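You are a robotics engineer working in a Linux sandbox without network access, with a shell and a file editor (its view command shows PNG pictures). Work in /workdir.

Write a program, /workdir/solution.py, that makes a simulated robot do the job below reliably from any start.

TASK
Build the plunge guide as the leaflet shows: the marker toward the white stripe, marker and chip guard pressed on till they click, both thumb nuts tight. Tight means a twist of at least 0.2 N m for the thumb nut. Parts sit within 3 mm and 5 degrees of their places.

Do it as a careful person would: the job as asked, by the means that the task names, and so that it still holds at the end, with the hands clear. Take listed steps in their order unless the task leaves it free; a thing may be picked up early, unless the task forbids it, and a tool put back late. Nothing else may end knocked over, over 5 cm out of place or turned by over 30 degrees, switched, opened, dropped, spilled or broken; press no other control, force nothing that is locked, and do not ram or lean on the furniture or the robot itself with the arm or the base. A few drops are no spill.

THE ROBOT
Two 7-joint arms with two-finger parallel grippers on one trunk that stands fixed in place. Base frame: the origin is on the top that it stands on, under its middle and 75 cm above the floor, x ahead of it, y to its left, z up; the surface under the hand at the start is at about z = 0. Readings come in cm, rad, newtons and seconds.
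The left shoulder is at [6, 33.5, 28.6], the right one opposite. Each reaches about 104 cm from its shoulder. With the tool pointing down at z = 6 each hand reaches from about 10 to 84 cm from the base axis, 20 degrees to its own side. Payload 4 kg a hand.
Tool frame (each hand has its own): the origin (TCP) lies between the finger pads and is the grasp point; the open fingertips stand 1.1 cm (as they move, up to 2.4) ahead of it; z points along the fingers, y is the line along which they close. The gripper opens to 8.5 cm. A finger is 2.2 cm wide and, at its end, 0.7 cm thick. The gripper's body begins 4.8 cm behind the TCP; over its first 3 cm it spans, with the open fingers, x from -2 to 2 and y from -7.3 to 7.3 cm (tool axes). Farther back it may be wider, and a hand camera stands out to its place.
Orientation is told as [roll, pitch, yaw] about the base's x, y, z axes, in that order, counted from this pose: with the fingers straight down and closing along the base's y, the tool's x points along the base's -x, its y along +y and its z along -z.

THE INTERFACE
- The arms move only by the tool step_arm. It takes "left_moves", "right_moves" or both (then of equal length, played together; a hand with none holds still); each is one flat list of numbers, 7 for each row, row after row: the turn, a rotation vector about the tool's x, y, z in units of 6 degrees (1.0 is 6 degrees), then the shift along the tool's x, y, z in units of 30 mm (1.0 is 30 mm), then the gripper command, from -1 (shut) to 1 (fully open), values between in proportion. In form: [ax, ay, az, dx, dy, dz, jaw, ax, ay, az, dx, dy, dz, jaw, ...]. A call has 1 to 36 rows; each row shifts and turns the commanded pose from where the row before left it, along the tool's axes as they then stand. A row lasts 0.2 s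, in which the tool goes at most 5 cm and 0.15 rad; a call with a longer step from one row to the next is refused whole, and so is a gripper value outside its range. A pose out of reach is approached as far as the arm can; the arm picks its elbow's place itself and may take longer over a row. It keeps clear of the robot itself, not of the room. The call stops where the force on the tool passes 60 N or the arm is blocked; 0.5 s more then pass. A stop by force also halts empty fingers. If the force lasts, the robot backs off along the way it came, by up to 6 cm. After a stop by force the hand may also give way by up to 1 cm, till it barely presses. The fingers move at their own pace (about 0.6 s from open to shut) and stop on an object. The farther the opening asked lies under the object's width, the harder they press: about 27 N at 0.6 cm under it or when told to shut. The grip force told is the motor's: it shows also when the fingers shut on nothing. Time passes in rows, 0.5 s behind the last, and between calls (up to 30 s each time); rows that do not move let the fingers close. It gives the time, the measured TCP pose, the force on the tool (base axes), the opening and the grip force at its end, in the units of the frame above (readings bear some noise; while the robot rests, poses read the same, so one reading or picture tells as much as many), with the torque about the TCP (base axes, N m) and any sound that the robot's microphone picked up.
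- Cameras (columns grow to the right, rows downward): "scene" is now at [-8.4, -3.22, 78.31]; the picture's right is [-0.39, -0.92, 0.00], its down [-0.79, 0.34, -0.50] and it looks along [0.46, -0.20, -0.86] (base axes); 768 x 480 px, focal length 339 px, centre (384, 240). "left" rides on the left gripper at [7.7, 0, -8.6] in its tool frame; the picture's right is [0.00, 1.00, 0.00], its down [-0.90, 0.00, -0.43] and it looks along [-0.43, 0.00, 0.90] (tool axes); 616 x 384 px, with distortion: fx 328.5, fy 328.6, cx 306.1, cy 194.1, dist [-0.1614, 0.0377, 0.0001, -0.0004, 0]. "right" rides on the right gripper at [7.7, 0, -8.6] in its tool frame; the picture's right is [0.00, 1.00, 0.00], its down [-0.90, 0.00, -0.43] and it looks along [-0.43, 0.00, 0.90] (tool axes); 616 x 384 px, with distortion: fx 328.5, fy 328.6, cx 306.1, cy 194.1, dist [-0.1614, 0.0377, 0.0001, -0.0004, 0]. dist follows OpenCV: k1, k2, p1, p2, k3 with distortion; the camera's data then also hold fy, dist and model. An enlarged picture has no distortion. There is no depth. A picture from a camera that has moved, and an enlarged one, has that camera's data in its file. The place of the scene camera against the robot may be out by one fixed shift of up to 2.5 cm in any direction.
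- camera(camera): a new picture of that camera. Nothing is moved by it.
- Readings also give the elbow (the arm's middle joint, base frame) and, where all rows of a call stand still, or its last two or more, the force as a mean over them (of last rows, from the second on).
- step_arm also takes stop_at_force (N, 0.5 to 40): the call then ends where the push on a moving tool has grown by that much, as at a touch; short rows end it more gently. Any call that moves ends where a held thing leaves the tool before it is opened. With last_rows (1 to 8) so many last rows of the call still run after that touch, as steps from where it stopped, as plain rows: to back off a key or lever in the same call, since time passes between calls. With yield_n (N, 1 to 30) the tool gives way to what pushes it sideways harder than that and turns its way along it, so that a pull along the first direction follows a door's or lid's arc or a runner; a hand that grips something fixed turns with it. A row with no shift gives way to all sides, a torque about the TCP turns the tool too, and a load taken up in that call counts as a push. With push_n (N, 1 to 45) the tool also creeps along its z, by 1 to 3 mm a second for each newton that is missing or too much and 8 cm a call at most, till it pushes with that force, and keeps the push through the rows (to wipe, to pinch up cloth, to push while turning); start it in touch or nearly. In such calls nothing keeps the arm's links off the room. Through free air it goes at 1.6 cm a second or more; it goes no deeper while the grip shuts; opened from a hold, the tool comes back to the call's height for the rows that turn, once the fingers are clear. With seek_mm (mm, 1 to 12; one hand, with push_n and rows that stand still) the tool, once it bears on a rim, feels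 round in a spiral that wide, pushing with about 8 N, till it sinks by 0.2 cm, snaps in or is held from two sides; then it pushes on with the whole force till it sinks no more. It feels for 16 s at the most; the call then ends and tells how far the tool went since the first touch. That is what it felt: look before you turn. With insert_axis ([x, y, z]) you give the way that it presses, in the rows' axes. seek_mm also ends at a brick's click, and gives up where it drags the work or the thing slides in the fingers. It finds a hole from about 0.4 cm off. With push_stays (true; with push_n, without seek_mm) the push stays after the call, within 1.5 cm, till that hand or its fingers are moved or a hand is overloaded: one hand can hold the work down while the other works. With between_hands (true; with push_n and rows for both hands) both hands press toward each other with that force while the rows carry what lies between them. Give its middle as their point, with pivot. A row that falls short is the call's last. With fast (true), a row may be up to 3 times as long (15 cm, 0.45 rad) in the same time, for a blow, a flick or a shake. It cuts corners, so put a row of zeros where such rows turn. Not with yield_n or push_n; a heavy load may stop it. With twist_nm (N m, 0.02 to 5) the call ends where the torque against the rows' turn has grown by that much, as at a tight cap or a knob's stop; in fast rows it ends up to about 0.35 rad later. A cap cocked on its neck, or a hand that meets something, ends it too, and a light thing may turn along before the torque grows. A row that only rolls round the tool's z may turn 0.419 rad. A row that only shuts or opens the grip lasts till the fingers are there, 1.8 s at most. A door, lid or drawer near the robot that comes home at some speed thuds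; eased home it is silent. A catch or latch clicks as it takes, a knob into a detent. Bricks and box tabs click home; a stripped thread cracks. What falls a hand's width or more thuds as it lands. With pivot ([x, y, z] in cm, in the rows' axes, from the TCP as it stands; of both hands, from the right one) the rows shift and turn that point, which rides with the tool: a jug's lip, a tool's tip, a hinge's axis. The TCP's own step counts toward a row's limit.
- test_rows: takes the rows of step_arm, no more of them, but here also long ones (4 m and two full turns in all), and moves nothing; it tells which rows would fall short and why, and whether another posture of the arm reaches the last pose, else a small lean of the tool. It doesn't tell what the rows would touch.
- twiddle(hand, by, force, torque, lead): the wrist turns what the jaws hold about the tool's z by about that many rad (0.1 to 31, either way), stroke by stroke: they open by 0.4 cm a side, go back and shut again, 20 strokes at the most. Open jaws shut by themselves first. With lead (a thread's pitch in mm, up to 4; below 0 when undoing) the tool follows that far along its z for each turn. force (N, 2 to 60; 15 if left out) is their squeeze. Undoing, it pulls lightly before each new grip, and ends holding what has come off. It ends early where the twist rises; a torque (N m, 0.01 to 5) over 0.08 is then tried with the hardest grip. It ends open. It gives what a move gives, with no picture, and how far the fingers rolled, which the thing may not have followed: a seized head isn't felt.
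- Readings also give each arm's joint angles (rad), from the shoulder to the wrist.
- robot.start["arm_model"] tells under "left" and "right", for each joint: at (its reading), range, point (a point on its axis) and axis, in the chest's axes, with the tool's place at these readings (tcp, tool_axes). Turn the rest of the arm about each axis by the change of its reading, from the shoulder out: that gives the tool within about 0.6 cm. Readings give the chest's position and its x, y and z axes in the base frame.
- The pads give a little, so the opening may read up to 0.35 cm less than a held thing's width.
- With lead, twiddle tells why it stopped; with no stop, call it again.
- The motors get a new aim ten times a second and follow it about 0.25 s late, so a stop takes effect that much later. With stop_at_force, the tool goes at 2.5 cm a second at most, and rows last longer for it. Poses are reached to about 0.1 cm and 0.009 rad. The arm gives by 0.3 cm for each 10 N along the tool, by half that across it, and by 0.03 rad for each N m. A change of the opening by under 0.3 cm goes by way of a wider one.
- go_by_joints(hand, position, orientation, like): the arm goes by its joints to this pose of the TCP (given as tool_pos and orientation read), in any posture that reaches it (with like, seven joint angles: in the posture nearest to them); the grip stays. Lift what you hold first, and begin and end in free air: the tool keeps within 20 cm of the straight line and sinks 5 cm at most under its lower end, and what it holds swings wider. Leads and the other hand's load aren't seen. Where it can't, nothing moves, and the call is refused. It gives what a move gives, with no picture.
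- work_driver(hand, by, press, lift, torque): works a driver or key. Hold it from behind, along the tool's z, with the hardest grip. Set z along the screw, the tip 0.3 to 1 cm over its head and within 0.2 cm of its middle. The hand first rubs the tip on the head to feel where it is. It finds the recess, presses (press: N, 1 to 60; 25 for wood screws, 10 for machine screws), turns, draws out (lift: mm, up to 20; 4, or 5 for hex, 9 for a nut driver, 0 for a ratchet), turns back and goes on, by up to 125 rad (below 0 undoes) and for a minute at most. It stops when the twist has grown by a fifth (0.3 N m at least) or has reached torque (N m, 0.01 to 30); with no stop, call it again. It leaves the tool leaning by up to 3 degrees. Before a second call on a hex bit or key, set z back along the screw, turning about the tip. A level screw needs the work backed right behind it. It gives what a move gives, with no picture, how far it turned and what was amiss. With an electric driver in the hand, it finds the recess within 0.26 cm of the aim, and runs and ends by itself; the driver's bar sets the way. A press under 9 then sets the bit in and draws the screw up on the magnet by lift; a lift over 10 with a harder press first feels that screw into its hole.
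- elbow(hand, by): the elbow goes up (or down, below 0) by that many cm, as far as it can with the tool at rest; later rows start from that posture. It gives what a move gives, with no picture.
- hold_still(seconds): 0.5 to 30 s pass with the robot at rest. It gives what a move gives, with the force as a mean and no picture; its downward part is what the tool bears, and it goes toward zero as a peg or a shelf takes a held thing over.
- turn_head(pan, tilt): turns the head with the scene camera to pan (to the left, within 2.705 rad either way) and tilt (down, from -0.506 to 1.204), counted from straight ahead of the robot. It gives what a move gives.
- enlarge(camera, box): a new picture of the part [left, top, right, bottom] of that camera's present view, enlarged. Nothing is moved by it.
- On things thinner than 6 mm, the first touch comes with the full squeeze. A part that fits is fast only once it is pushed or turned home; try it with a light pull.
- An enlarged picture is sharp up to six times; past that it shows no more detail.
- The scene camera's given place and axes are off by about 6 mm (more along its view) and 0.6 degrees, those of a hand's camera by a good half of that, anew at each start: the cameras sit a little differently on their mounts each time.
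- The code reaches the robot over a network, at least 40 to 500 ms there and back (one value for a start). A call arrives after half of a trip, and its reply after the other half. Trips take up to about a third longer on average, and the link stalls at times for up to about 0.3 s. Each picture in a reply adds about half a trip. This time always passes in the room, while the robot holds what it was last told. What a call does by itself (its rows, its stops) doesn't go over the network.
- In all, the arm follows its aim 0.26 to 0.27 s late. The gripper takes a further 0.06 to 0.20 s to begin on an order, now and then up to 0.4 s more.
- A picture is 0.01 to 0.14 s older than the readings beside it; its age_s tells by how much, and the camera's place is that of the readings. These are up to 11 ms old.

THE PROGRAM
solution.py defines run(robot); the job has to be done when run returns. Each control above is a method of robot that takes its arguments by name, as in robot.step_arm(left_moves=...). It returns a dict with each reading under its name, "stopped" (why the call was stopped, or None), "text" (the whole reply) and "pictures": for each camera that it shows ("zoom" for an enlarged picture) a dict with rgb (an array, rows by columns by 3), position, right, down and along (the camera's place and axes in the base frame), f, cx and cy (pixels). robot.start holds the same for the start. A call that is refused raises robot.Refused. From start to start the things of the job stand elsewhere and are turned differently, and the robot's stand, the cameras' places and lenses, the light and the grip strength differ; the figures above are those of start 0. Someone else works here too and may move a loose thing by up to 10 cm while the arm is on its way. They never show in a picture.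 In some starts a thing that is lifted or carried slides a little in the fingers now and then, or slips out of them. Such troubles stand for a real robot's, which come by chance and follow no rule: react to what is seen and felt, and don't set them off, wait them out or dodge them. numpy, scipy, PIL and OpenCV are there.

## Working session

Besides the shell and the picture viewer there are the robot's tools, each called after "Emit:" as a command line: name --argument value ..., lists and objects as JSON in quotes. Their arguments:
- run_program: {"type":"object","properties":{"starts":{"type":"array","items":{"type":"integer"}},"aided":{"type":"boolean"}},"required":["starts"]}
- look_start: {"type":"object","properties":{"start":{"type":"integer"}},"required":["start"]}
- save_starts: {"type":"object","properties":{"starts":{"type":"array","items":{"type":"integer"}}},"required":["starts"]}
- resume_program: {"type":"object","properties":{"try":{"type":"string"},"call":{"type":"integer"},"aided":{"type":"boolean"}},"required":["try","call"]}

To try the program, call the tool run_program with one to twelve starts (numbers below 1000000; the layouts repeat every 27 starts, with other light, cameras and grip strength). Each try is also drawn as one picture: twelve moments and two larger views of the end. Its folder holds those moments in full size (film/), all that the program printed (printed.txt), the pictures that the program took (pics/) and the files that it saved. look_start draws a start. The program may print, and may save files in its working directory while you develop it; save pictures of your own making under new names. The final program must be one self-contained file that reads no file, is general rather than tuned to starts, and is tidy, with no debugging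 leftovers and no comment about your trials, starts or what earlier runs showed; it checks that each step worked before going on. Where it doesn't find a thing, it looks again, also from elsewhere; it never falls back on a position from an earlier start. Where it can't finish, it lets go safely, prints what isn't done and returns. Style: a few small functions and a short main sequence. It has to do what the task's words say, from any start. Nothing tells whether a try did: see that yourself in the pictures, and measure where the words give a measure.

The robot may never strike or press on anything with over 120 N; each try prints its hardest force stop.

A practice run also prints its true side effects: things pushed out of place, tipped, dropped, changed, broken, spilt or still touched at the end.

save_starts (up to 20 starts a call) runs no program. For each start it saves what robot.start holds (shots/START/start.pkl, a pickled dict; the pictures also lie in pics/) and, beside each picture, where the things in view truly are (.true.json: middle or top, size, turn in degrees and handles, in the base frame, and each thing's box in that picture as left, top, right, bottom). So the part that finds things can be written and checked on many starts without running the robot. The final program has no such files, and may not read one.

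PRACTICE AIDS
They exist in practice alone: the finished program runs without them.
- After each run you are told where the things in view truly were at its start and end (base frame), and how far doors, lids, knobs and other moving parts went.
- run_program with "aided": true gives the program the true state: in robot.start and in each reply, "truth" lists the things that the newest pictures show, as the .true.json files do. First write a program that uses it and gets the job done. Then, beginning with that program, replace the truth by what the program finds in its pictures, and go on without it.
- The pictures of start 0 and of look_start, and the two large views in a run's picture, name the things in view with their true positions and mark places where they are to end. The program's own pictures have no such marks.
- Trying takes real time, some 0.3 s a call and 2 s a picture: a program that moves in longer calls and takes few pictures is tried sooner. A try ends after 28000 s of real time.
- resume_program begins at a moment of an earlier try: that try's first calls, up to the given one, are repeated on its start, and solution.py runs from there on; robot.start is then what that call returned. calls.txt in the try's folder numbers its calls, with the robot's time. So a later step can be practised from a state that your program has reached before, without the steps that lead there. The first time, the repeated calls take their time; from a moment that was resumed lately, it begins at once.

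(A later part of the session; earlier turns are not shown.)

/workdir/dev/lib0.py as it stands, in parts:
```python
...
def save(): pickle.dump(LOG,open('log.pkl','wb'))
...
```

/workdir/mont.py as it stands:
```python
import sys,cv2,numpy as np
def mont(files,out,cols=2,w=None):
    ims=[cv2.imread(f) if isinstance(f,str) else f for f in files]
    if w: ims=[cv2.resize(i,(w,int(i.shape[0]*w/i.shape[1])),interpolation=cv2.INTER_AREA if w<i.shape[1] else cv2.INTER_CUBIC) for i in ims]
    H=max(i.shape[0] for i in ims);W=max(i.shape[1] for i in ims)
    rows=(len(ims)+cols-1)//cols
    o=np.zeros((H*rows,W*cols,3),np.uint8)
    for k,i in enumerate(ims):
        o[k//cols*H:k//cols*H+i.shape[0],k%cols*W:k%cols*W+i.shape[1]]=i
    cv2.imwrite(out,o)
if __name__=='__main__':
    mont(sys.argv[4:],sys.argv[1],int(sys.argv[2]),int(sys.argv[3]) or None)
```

```bash
cd /workdir; grep -n -i "stop\|refus\|goj" runs/005_start1/printed.txt | cut -c1-200; cat > dev/show.py <<'E'
import pickle,sys,cv2,numpy as np
sys.path.insert(0,'/workdir')
from mont import mont
L=pickle.load(open(sys.argv[1]+'/log.pkl','rb'))
idx=eval(sys.argv[2]) if len(sys.argv)>2 else range(len(L))
ims=[]
for i in idx:
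    im=cv2.cvtColor(L[i]['pic']['rgb'],cv2.COLOR_RGB2BGR).copy(); cv2.putText(im,f"{i} {L[i]['tag']}",(5,18),0,.6,(0,255,255),1); ims.append(im)
mont(ims,sys.argv[3] if len(sys.argv)>3 else '/tmp/a.png',int(sys.argv[4]) if len(sys.argv)>4 else 3)
print([(i,l['tag'],l['pic']['rgb'].shape) for i,l in enumerate(L)])
E
python3 dev/show.py runs/005_start1 "range(12)" /tmp/a.png; python3 dev/show.py runs/005_start1 "range(12,len(L))" /tmp/b.png
```

```text
1:right goj [ 30 -40  35] [ 29.97 -40.01  35.03] [-1.651 -0.312 -0.956  1.831 -0.258  1.497  0.738] None
2:left goj [27.   0.5 30. ] [26.98  0.48 29.96] [ 1.517  0.225  0.654  1.669 -0.14   1.297 -0.833] None
6:left goj [21.8 -4.7 30. ] [21.83 -4.68 30.03] [ 0.887  0.276 -0.375  1.578  0.105  1.302  0.29 ] None
10:left goj [21.8  5.7 30. ] [21.79  5.67 29.97] [ 1.33   0.035  0.297  1.852 -0.009  1.26  -2.601] None
14:left goj [33.9 14.6 30. ] [33.94 14.62 29.97] [ 0.424  0.093 -0.169  1.789  0.017  1.265 -0.6  ] None
18:left goj [32.4 32.2 30. ] [32.41 32.21 30.  ] [ 0.279 -0.091  0.229  1.969  0.023  1.265 -0.059] None
22:left goj [14.2 14.4 30. ] [14.24 14.36 30.05] [ 0.393 -0.276 -0.536  2.066 -0.145  1.319 -0.876] None
26:left goj [17.5  6.8 30. ] [17.51  6.79 29.99] [ 0.719 -0.021 -0.421  1.904 -0.009  1.257 -1.136] None
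30:refused spring_side it found no way there; nothing moved
31:refused spindle_side it found no way there; nothing moved
32:left goj [29.8 14.4 34. ] [29.81 14.44 33.99] [ 0.161  0.358 -0.386  1.489 -0.154  1.787 -0.552] None
36:left goj [33.1  6.8 34. ] [33.09  6.75 33.98] [ 0.202  0.557 -0.614  1.243 -0.077  1.822 -0.812] None
40:left goj [31.5 22.7 34. ] [31.5  22.69 33.99] [-0.169  0.363 -0.579  1.518 -0.028  1.822 -0.433] None
44:refused base_side it found no way there; nothing moved
46:left goj [30 40 35] [30.   40.04 35.05] [-0.248 -0.148  0.038  1.854  0.002  1.435  0.29 ] None
47:right goj [ 22.  -18.8  30. ] [ 21.98 -18.77  29.98] [-1.04  -0.682 -0.866  2.044 -0.501  1.58   0.297] None
51:right goj [ 35.9 -18.8  34. ] [ 35.88 -18.8   34.  ] [ 0.077  0.452 -0.353  1.344 -0.073  1.871 -0.44 ] None
55:right goj [ 34.7 -36.9  30. ] [ 34.66 -36.9   29.97] [-0.147 -0.023 -0.007  1.908  0.     1.257  0.14 ] None
61:refused bridge_side it found no way there; nothing moved
62:right goj [ 18.5 -31.4  30. ] [ 18.47 -31.38  30.  ] [ 0.044 -0.452 -0.031  2.197 -0.019  1.396 -0.07 ] None
66:right goj [ 32.4 -31.4  34. ] [ 32.47 -31.39  34.03] [-0.021  0.3   -0.075  1.541 -0.009  1.848 -0.054] None
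70:right goj [ 34.2 -13.3  30. ] [ 34.23 -13.27  30.  ] [ 0.45   0.113 -0.175  1.765  0.023  1.265 -0.628] None
74:refused nut_side it found no way there; nothing moved
[(0, 'base', (385, 616, 3)), (1, 'basec', (385, 616, 3)), (2, 'post', (385, 616, 3)), (3, 'post', (385, 616, 3)), (4, 'base', (385, 616, 3)), (5, 'basec', (385, 616, 3)), (6, 'post', (385, 616, 3)), (7, 'post', (385, 616, 3)), (8, 'base', (385, 616, 3)), (9, 'basec', (385, 616, 3)), (10, 'post', (385, 616, 3)), (11, 'post', (385, 616, 3)), (12, 'spring', (385, 616, 3)), (13, 'spindle', (385, 616, 3)), (14, 'guard', (385, 616, 3)), (15, 'bush', (385, 616, 3)), (16, 'guard_side', (385, 616, 3)), (17, 'bush_side', (385, 616, 3)), (18, 'bearing_side', (385, 616, 3)), (19, 'carriage', (385, 616, 3)), (20, 'carriage_side', (385, 616, 3)), (21, 'bridge', (385, 616, 3)), (22, 'marker', (385, 616, 3)), (23, 'marker_side', (385, 616, 3)), (24, 'nut', (385, 616, 3))]
[(0, 'base', (385, 616, 3)), (1, 'basec', (385, 616, 3)), (2, 'post', (385, 616, 3)), (3, 'post', (385, 616, 3)), (4, 'base', (385, 616, 3)), (5, 'basec', (385, 616, 3)), (6, 'post', (385, 616, 3)), (7, 'post', (385, 616, 3)), (8, 'base', (385, 616, 3)), (9, 'basec', (385, 616, 3)), (10, 'post', (385, 616, 3)), (11, 'post', (385, 616, 3)), (12, 'spring', (385, 616, 3)), (13, 'spindle', (385, 616, 3)), (14, 'guard', (385, 616, 3)), (15, 'bush', (385, 616, 3)), (16, 'guard_side', (385, 616, 3)), (17, 'bush_side', (385, 616, 3)), (18, 'bearing_side', (385, 616, 3)), (19, 'carriage', (385, 616, 3)), (20, 'carriage_side', (385, 616, 3)), (21, 'bridge', (385, 616, 3)), (22, 'marker', (385, 616, 3)), (23, 'marker_side', (385, 616, 3)), (24, 'nut', (385, 616, 3))]
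```

View /tmp/a.png

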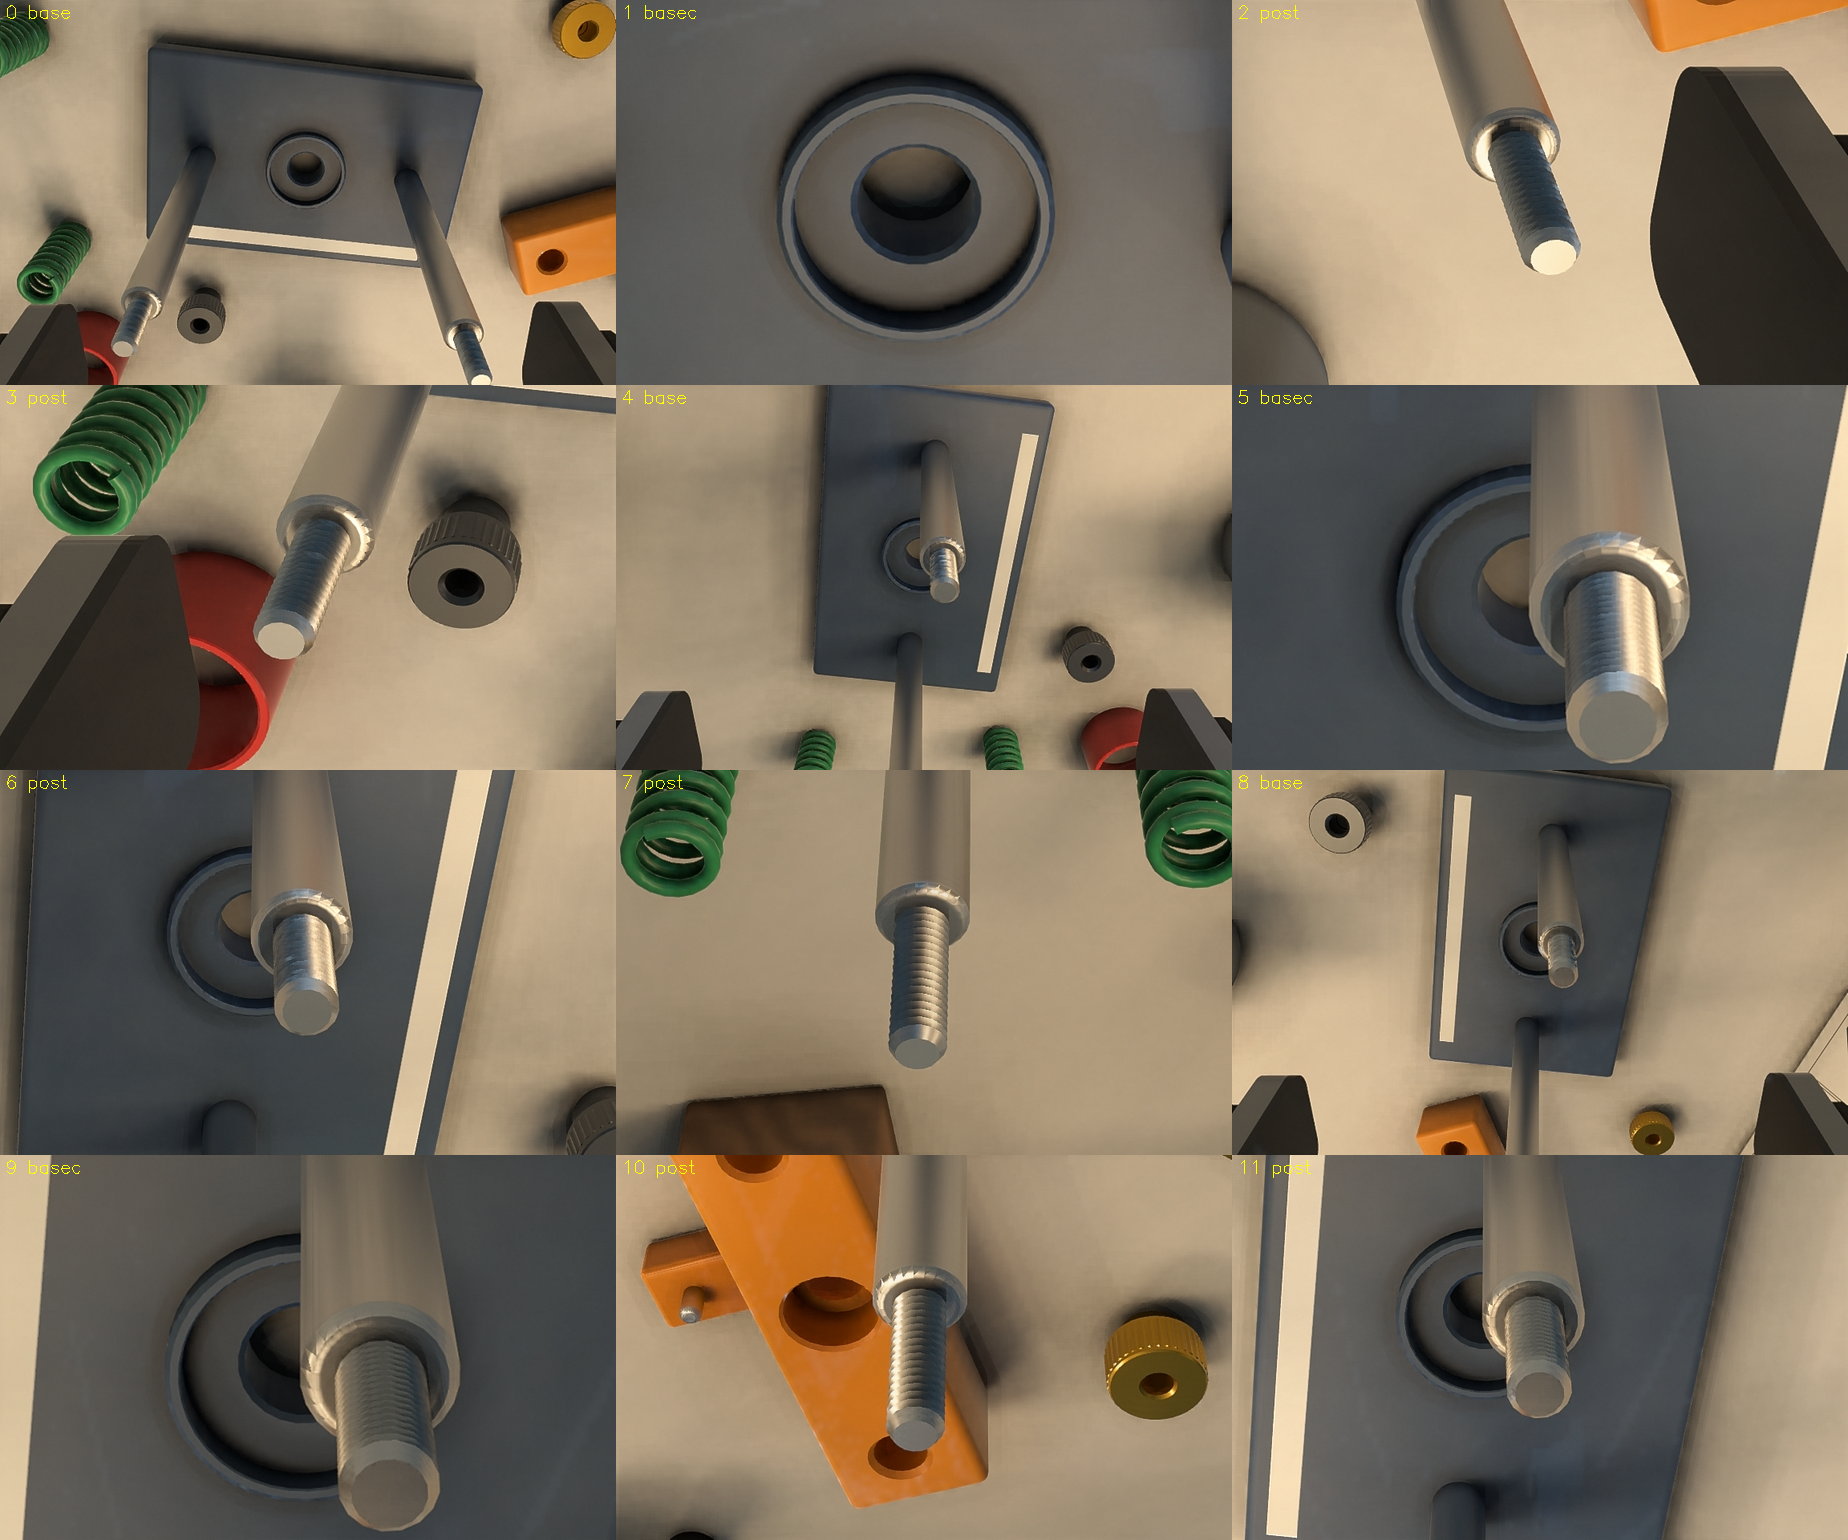

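View /tmp/b.png

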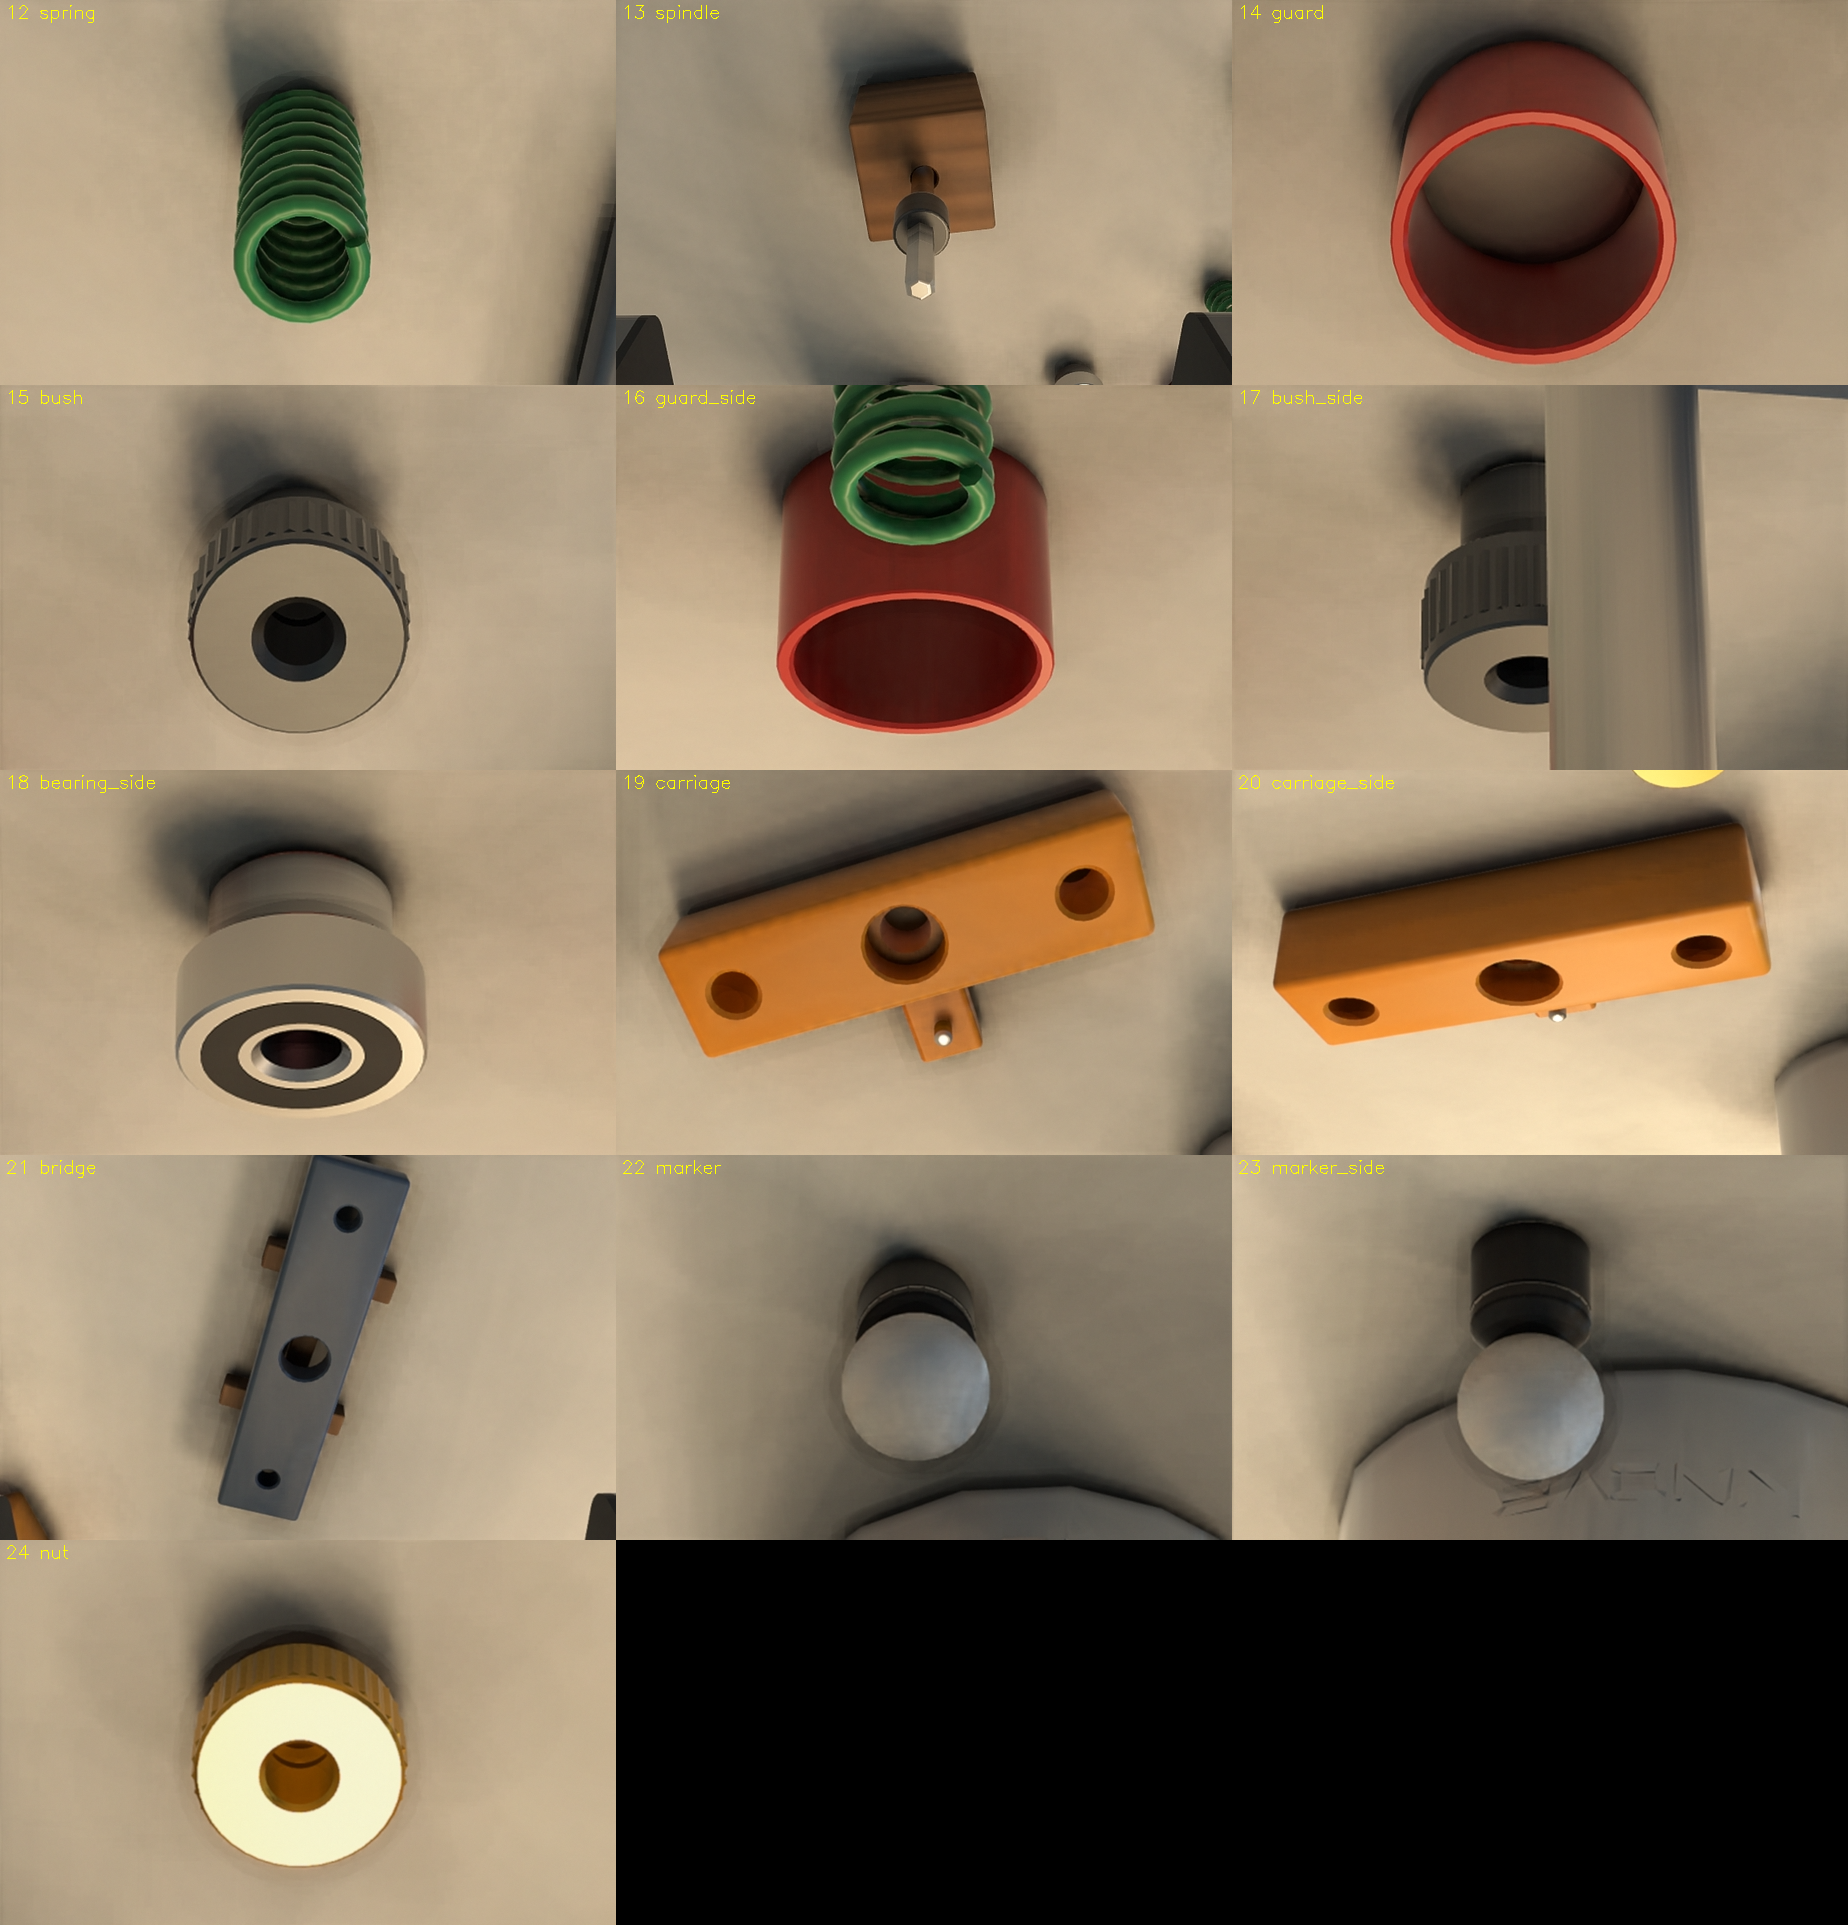

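```bash
cd /workdir; cat > dev/fit.py <<'E'
import numpy as np, cv2, pickle, sys
from scipy.spatial.transform import Rotation as Rot
from scipy.ndimage import map_coordinates
from scipy.optimize import least_squares
sys.path.insert(0,'/workdir')
from mont import mont
def rz(a): return Rot.from_rotvec([0,0,a]).as_matrix()
def camof(pic,cal=np.zeros(6)):
    R=np.array([pic['right'],pic['down'],pic['along']]).T
    u,_,v=np.linalg.svd(R); R=u@v
    return np.array(pic['position'])+R@cal[:3], R@Rot.from_rotvec(cal[3:]).as_matrix()
def proj(pic,P,cal=np.zeros(6)):
    c,R=camof(pic,cal); v=(np.asarray(P)-c)@R; u=v[...,:2]/v[...,2:]
    if 'dist' in pic:
        r2=(u**2).sum(-1,keepdims=True); k=pic['dist']; u=u*(1+k[0]*r2+k[1]*r2**2)
    return u*[pic['f'],pic.get('fy',pic['f'])]+[pic['cx'],pic['cy']]
def ray(pic,uv,cal=np.zeros(6)):
    c,R=camof(pic,cal); d=R@np.array([(uv[0]-pic['cx'])/pic['f'],(uv[1]-pic['cy'])/pic['f'],1]); return c,d/np.linalg.norm(d)
def onz(pic,uv,z,cal=np.zeros(6)):
    c,d=ray(pic,uv,cal); return c+d*(z-c[2])/d[2]
def circ(x,y,z,r,n=48,a0=0,a1=2*np.pi):
    a=np.linspace(a0,a1,n,endpoint=False)
    return np.c_[x+r*np.cos(a),y+r*np.sin(a),np.full(n,z)], np.c_[-np.sin(a),np.cos(a),np.zeros(n)]
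def seg(a,b,n=20):
    a,b=np.array(a,float),np.array(b,float); t=(np.arange(n)+.5)/n
    return a+t[:,None]*(b-a), np.tile((b-a)/np.linalg.norm(b-a),(n,1))
def cat(L): return np.vstack([l[0] for l in L]),np.vstack([l[1] for l in L])
def place(m,x,y,yaw):
    R=rz(yaw); return m[0]@R.T+[x,y,0], m[1]@R.T
def search(pic,P,T,cal,rng):
    if 'g' not in pic: pic['g']=cv2.GaussianBlur(np.sqrt(pic['rgb'].astype(np.float32)+4),(0,0),.8)
    u=proj(pic,P,cal); t=proj(pic,P+.01*T,cal)-u; t/=np.linalg.norm(t,axis=1,keepdims=True); n=np.c_[-t[:,1],t[:,0]]
    s=np.arange(-rng-1,rng+1.01,.5); q=u[:,None]+n[:,None]*s[None,:,None]
    v=np.stack([map_coordinates(pic['g'][...,c],[q[...,1],q[...,0]],order=1,mode='nearest') for c in range(3)],-1)
    g=np.linalg.norm(v[:,2:]-v[:,:-2],axis=-1); s=s[1:-1]
    k=np.clip((g*np.exp(-.5*(s/rng)**2)).argmax(1),1,len(s)-2); i=np.arange(len(k))
    a,b,c=g[i,k-1],g[i,k],g[i,k+1]; off=s[k]+.5*np.clip(.5*(a-c)/np.minimum(a-2*b+c,-1e-6),-1,1)
    h,w=pic['g'].shape[:2]
    ok=(b>.25)&(b>=a)&(b>=c)&(u[:,0]>3)&(u[:,0]<w-3)&(u[:,1]>3)&(u[:,1]<h-3)
    return u+n*off[:,None],n,ok
def fit(obs,x0,rngs=(12,8,5,3,2),prior=None):
    """obs: list of (pic, fn(x)->(P,T,cal))"""
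    x=np.array(x0,float)
    for rng in rngs:
        M=[search(pic,*fn(x),rng) for pic,fn in obs]
        def res(x,cat_=True):
            o=[]
            for (pic,fn),(q,n,ok) in zip(obs,M):
                P,T,cal=fn(x); o.append((((proj(pic,P,cal)-q)*n).sum(1))[ok])
            if prior is not None: o.append(prior(x))
            return np.concatenate(o) if cat_ else o
        r=least_squares(res,x,loss='cauchy',f_scale=rng/4,x_scale='jac'); x=r.x
    return x,[round(float(np.median(np.abs(o))),2) if len(o) else None for o in res(x,False)]
def draw(pic,P,cal=np.zeros(6),k=2,im=None,col=(0,255,0)):
    if im is None: im=cv2.resize(cv2.cvtColor(pic['rgb'],cv2.COLOR_RGB2BGR),None,fx=k,fy=k,interpolation=cv2.INTER_CUBIC)
    for u in proj(pic,P,cal):
        if abs(u).max()<5000: cv2.circle(im,(int(round((u[0]+.5)*k-.5)),int(round((u[1]+.5)*k-.5))),1,col,-1)
    return im
def tri(obs,cal=np.zeros(6)):
    A=np.zeros((3,3));b=np.zeros(3)
    for pic,uv in obs:
        c,d=ray(pic,uv,cal); M=np.eye(3)-np.outer(d,d); A+=M;b+=M@c
    return np.linalg.solve(A,b)
E
cat > dev/m1.py <<'E'
from fit import *
L=pickle.load(open('/workdir/runs/005_start1/log.pkl','rb')); P=[l['pic'] for l in L]
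b=np.array([21.8,.5,0]); R=rz(np.radians(-97))
loc=lambda p:np.round((p-b)@R,2)
print('centre',loc(tri([(P[0],(305,168)),(P[4],(920-616,550-385)),(P[8],(1537-1232,938-770))])))
print('stripe',[loc(tri([(P[4],a),(P[8],c)])) for a,c in (((1023-616,433-385),(1440-1232,1041-770)),((1038-616,436-385),(1453-1232,1042-770)),((977-616,671-385),(1455-1232,795-770)),((990-616,673-385),(1471-1232,796-770)))])
print('post',loc(tri([(P[2],(1553-1232,257)),(P[7],(917-616,1053-770)),(P[9],(1388-1232,1488-1155))])),loc(tri([(P[3],(281,638-385)),(P[6],(306,1011-770)),(P[10],(915-616,1437-1155))])))
print('post',loc(tri([(P[2],(1553-1232,257)),(P[6],(306,1011-770)),(P[10],(915-616,1437-1155))])),loc(tri([(P[3],(281,638-385)),(P[7],(917-616,1053-770)),(P[9],(1388-1232,1488-1155))])))
for z in(1.2,1.5): print([loc(onz(P[0],u,z)) for u in((148,50),(482,90))],[loc(onz(P[4],u,z)) for u in((814-616,672-385),(996-616,691-385),(1054-616,407-385))])
E
cd dev; python3 m1.py
```

```text
centre [-0.09  0.02  1.72]
stripe [array([ 6.98, -4.53,  1.99]), array([ 6.93, -4.49,  2.25]), array([-7.14, -4.49,  2.07]), array([-7.12, -4.48,  2.18])]
post [-1.    0.2  19.11] [ 0.59  0.44 18.79]
post [ 5.46 -0.   17.49] [-5.71 -0.71 17.28]
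[array([-8.92,  5.24,  1.2 ]), array([8.4 , 5.22, 1.2 ])] [array([-9. ,  5.8,  1.2]), array([-9.03, -5.46,  1.2 ]), array([ 8.25, -5.39,  1.2 ])]
[array([-8.85,  5.31,  1.5 ]), array([8.31, 5.29, 1.5 ])] [array([-8.79,  5.76,  1.5 ]), array([-8.81, -5.4 ,  1.5 ]), array([ 8.3 , -5.33,  1.5 ])]
```

```bash
cd /workdir/dev; cat > m2.py <<'E'
from fit import *
L=pickle.load(open('/workdir/runs/005_start1/log.pkl','rb')); P=[l['pic'] for l in L]
names='x y yaw zt sx sy0 sy1 rh zr ri ro px zp rp'.split()
x0=[21.8,.5,np.radians(-97),1.5,7,-4.8,-4.1,1.0,1.9,1.95,2.1,5.5,17.2,.28]+[0]*6
def model(x,which):
    d=dict(zip(names,x)); m=[]
    zt=d['zt']
    if 's' in which:
        m+=[seg([-d['sx'],y,zt],[d['sx'],y,zt],40) for y in(d['sy0'],d['sy1'])]+[seg([s*d['sx'],d['sy0']-.05*np.sign(d['sy0']-d['sy1']),zt],[s*d['sx'],d['sy1']+.05*np.sign(d['sy0']-d['sy1']),zt],8) for s in(1,-1)]
    if 'h' in which: m+=[circ(0,0,zt,d['rh'])]
    if 'r' in which: m+=[circ(0,0,d['zr'],d['ri']),circ(0,0,d['zr'],d['ro'])]
    if 'p' in which: m+=[circ(s*d['px'],0,d['zp'],d['rp'],24) for s in(1,-1)]
    return (*place(cat(m),*x[:3]),x[-6:])
# hand-picked points first
pts=[(0,(305,168),'c'),(1,(915-616,205),'c'),(2,(1553-1232,257),'p+'),(6,(306,1011-770),'p+'),(10,(915-616,1437-1155),'p+'),(3,(281,638-385),'p-'),(7,(917-616,1053-770),'p-'),(9,(1388-1232,1488-1155),'p-'),(11,(1539-1232,1393-1155),'p-'),(5,(1617-1232,725-385),'p+'),
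(4,(1023-616,433-385),(1,'sy1')),(4,(1038-616,436-385),(1,'sy0')),(4,(977-616,671-385),(-1,'sy1')),(4,(990-616,673-385),(-1,'sy0')),
(8,(1440-1232,1041-770),(1,'sy0')),(8,(1453-1232,1042-770),(1,'sy1')),(8,(1455-1232,795-770),(-1,'sy0')),(8,(1471-1232,796-770),(-1,'sy1'))]
def res(x):
    d=dict(zip(names,x)); o=[]
    for i,uv,k in pts:
        p={'c':[0,0,d['zt']],'p+':[d['px'],0,d['zp']],'p-':[-d['px'],0,d['zp']]}[k] if isinstance(k,str) else [k[0]*d['sx'],d[k[1]],d['zt']]
        o+=list(proj(P[i],rz(x[2])@p+[x[0],x[1],0],x[-6:])-uv)
    return np.r_[o,(d['zp']-17.2)*100,x[-6:-3]*1,x[-3:]*30]
r=least_squares(res,x0); print(dict(zip(names,r.x.round(3))),r.x[-6:].round(4),r.fun.round(1))
x=r.x
ims=[draw(P[i],model(x,'shrp')[0],x[-6:],1) for i in (0,1,4,5,8,9)]
mont(ims,'/tmp/a.png',3)
np.save('/tmp/x.npy',x)
E
python3 m2.py
```

```text
{'x': np.float64(21.227), 'y': np.float64(0.386), 'yaw': np.float64(-1.409), 'zt': np.float64(-4.138), 'sx': np.float64(9.502), 'sy0': np.float64(-6.035), 'sy1': np.float64(-4.996), 'rh': np.float64(-371.509), 'zr': np.float64(73.704), 'ri': np.float64(-39.24), 'ro': np.float64(-26.442), 'px': np.float64(7.439), 'zp': np.float64(17.2), 'rp': np.float64(-35.224)} [-3.0724e+00 -1.6688e+00 -6.0821e+00 -3.9000e-03  8.3600e-02 -2.2210e-01] [  2.6   4.4   7.7  10.1 -21.4  11.  -10.5  -6.  -37.2  -9.4 -11.   33.3
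  31.   -9.1  96.8  -0.3 -86.8  -2.5 -17.1  -9.6  -4.7  -8.8  -4.2 -10.6
   8.2  -7.4   8.1  -8.4   7.6  -2.3   7.7  -2.3  -5.1   0.9  -5.4   1.2
   0.   -3.1  -1.7  -6.1  -0.1   2.5  -6.7]
```

View /tmp/a.png

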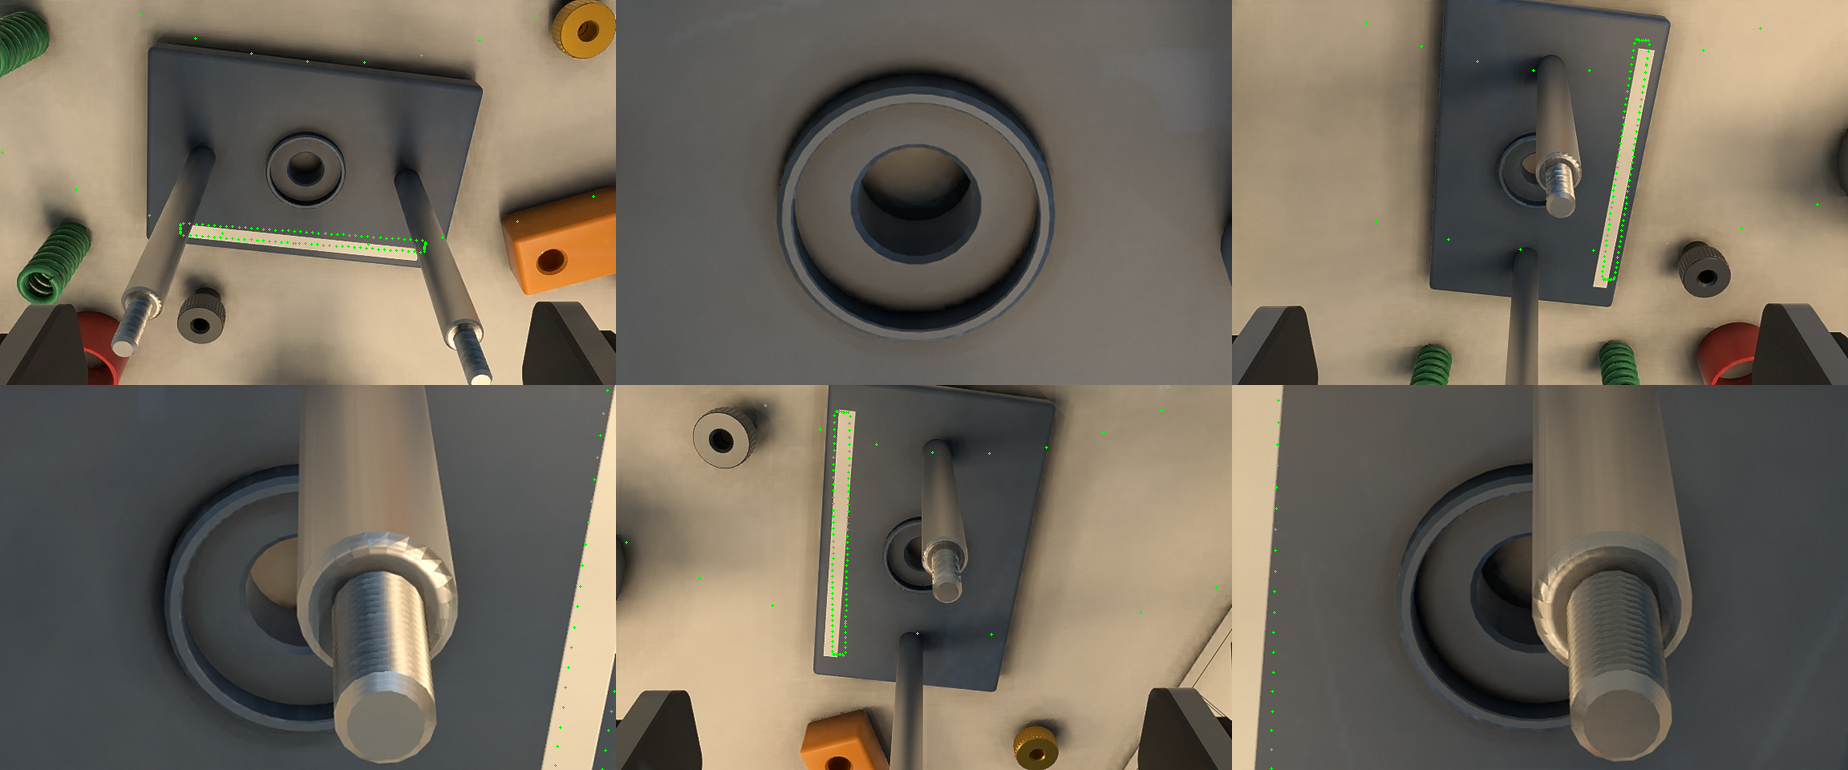

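```bash
cd /workdir/dev; sed -i 's/(1388-1232,1488-1155)/(388,1488-1155)/; s/return np.r_\[o,/return np.r_[o,(x-x0)[[7,8,9,10,13]],/' m2.py; cat >> m2.py <<'E'
obs=[(P[i],(lambda w:lambda x:model(x,w))(w)) for i,w in((0,'sp'),(4,'sp'),(8,'sp'),(2,'p'),(3,'p'),(6,'sp'),(7,'p'),(10,'p'),(11,'sp'),(5,'sp'),(9,'sp'))]
x,e=fit(obs,x,(6,4,3,2,2),prior=lambda x:np.r_[(x-x0)[[7,8,9,10]],(x[12]-17.2)*100,x[-6:-3]*1,x[-3:]*30])
print({k:float(v) for k,v in zip(names,x.round(3))},x[-6:].round(4),e)
ims=[draw(P[i],model(x,'shrp')[0],x[-6:],1) for i in (0,1,2,3,4,5,7,8,9)]
mont(ims,'/tmp/a.png',3)
np.save('/tmp/x.npy',x)
E
python3 m2.py
```

```text
{'x': np.float64(21.821), 'y': np.float64(0.572), 'yaw': np.float64(-1.688), 'zt': np.float64(0.66), 'sx': np.float64(7.447), 'sy0': np.float64(-5.198), 'sy1': np.float64(-4.387), 'rh': np.float64(1.0), 'zr': np.float64(1.9), 'ri': np.float64(1.95), 'ro': np.float64(2.1), 'px': np.float64(5.817), 'zp': np.float64(17.2), 'rp': np.float64(0.28)} [-0.0313 -0.1834 -0.6774  0.0094  0.0068 -0.0045] [ 0.5  1.6  0.5  0.1 -1.7 -0.3  0.2 -0.6  0.2 -0.9 -0.7  1.9 -0.1  0.6
  0.8  1.4  0.2 -1.3 -0.1 -1.  -0.3  0.4 -0.1 -0.7  0.5  0.2  0.3 -0.4
 -0.3 -0.6 -0.1 -0.2  0.4 -0.7  0.2  0.3  0.   0.   0.   0.   0.   0.
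 -0.  -0.2 -0.7  0.3  0.2 -0.1]
{'x': 21.822, 'y': 0.563, 'yaw': -1.55, 'zt': -2.105, 'sx': 8.767, 'sy0': -6.124, 'sy1': -5.117, 'rh': 1.0, 'zr': 1.9, 'ri': 1.95, 'ro': 2.1, 'px': 6.871, 'zp': 17.2, 'rp': 0.371} [-2.2493e+00 -1.1524e+00 -4.0979e+00  3.8000e-03  6.7300e-02 -1.2970e-01] [0.13, 0.25, 0.16, 0.13, 0.07, 0.12, 0.35, 0.32, 0.08, 0.1, 0.17, 0.12]
```

View /tmp/a.png

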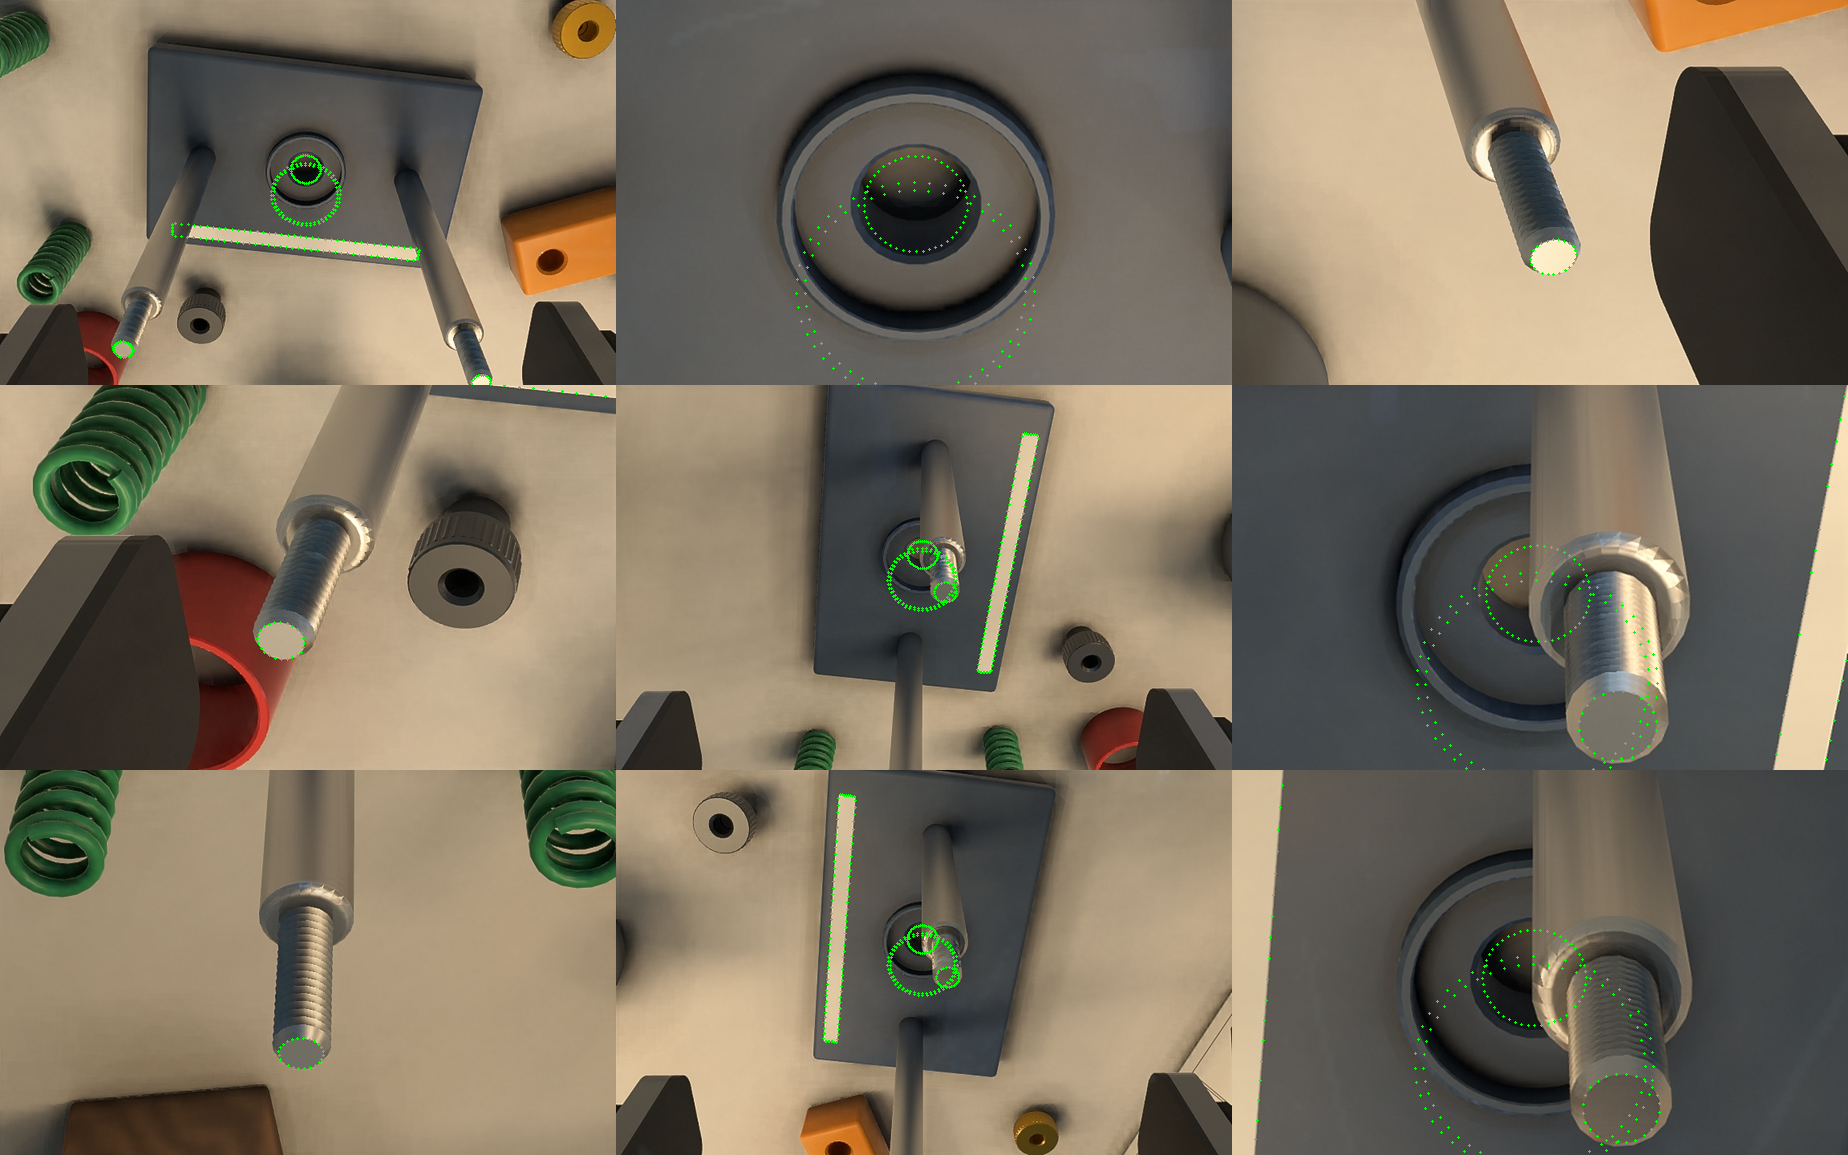

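```bash
cd /workdir; cat > dev/kin.py <<'E'
def fk(model,q,chest=np.array([0,0,28.58])):
    R,t,pts=np.eye(3),np.zeros(3),[]
    for a,p,d in zip(model['axis'],model['point'],np.array(q)-model['at']):
        pts.append(R@p+t); Q=Rot.from_rotvec(np.array(a)/np.linalg.norm(a)*d).as_matrix(); t=t+R@(p-Q@p); R=R@Q
    return R@model['tcp']+t+chest,R@np.array(model['tool_axes']).T,np.array(pts)+chest
E
cd dev; cat > k1.py <<'E'
import numpy as np,pickle
from scipy.spatial.transform import Rotation as Rot
exec(open('kin.py').read())
np.set_printoptions(suppress=True,precision=3)
for s in (0,1,11):
  st=pickle.load(open(f'/workdir/shots/{s}/start.pkl','rb'))
  for side in('left','right'):
    m=st['arm_model'][side]; p,R,pts=fk(m,np.zeros(7)); print(side,p,R.ravel()); print(pts.ravel())
    if s==0:
      for j in range(7):
        q=np.zeros(7);q[j]=.1; print(j,Rot.from_matrix(fk(m,q)[1]@R.T).as_rotvec()*10)
E
python3 k1.py
```

```text
left [  6.003  32.871 133.04 ] [-1. -0. -0.  0. -1.  0. -0.  0.  1.]
[  6.     33.     15.75    5.998  33.54   28.58    5.998  34.174  49.62
   6.005  33.538  70.657   6.     32.903  91.494   6.003  32.882 102.09
   6.004  32.87  118.83 ]
0 [ 0.  0. -1.]
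1 [0. 1. 0.]
2 [ 0. -0.  1.]
3 [ 0.  1. -0.]
4 [0. 0. 1.]
5 [ 0.  1. -0.]
6 [-0.  0.  1.]
right [  6.014 -32.875 133.039] [-1. -0. -0.  0. -1. -0. -0. -0.  1.]
[  6.    -33.     15.75    6.003 -33.538  28.58    5.997 -34.18   49.615
   6.004 -33.536  70.66    6.009 -32.909  91.499   6.006 -32.887 102.089
   6.006 -32.872 118.839]
0 [-0.  0.  1.]
1 [ 0.  1. -0.]
2 [ 0.  0. -1.]
3 [0. 1. 0.]
4 [ 0.  0. -1.]
5 [-0.  1.  0.]
6 [ 0.  0. -1.]
left [  5.998  32.871 133.046] [-1.  0.  0. -0. -1.  0.  0.  0.  1.]
[  6.     33.     15.75    6.005  33.538  28.58    5.998  34.172  49.62
   5.997  33.537  70.662   6.008  32.896  91.503   6.004  32.882 102.096
   6.003  32.869 118.846]
right [  6.    -32.857 133.038] [-1. -0.  0.  0. -1.  0.  0.  0.  1.]
[  6.    -33.     15.75    6.    -33.54   28.58    6.003 -34.173  49.624
   6.002 -33.533  70.656   5.997 -32.899  91.493   6.003 -32.881 102.088
   5.999 -32.858 118.828]
left [  6.01   32.859 133.037] [-1. -0.  0.  0. -1. -0.  0. -0.  1.]
[  6.     33.     15.75    6.001  33.533  28.58    6.     34.173  49.62
   6.002  33.534  70.656   6.003  32.899  91.504   6.004  32.884 102.087
   6.003  32.862 118.827]
right [  6.014 -32.862 133.041] [-1. -0.  0.  0. -1.  0.  0.  0.  1.]
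[  6.    -33.     15.75    6.004 -33.537  28.58    5.998 -34.174  49.614
   6.002 -33.534  70.654   6.004 -32.903  91.496   6.005 -32.885 102.091
   6.013 -32.863 118.831]
```

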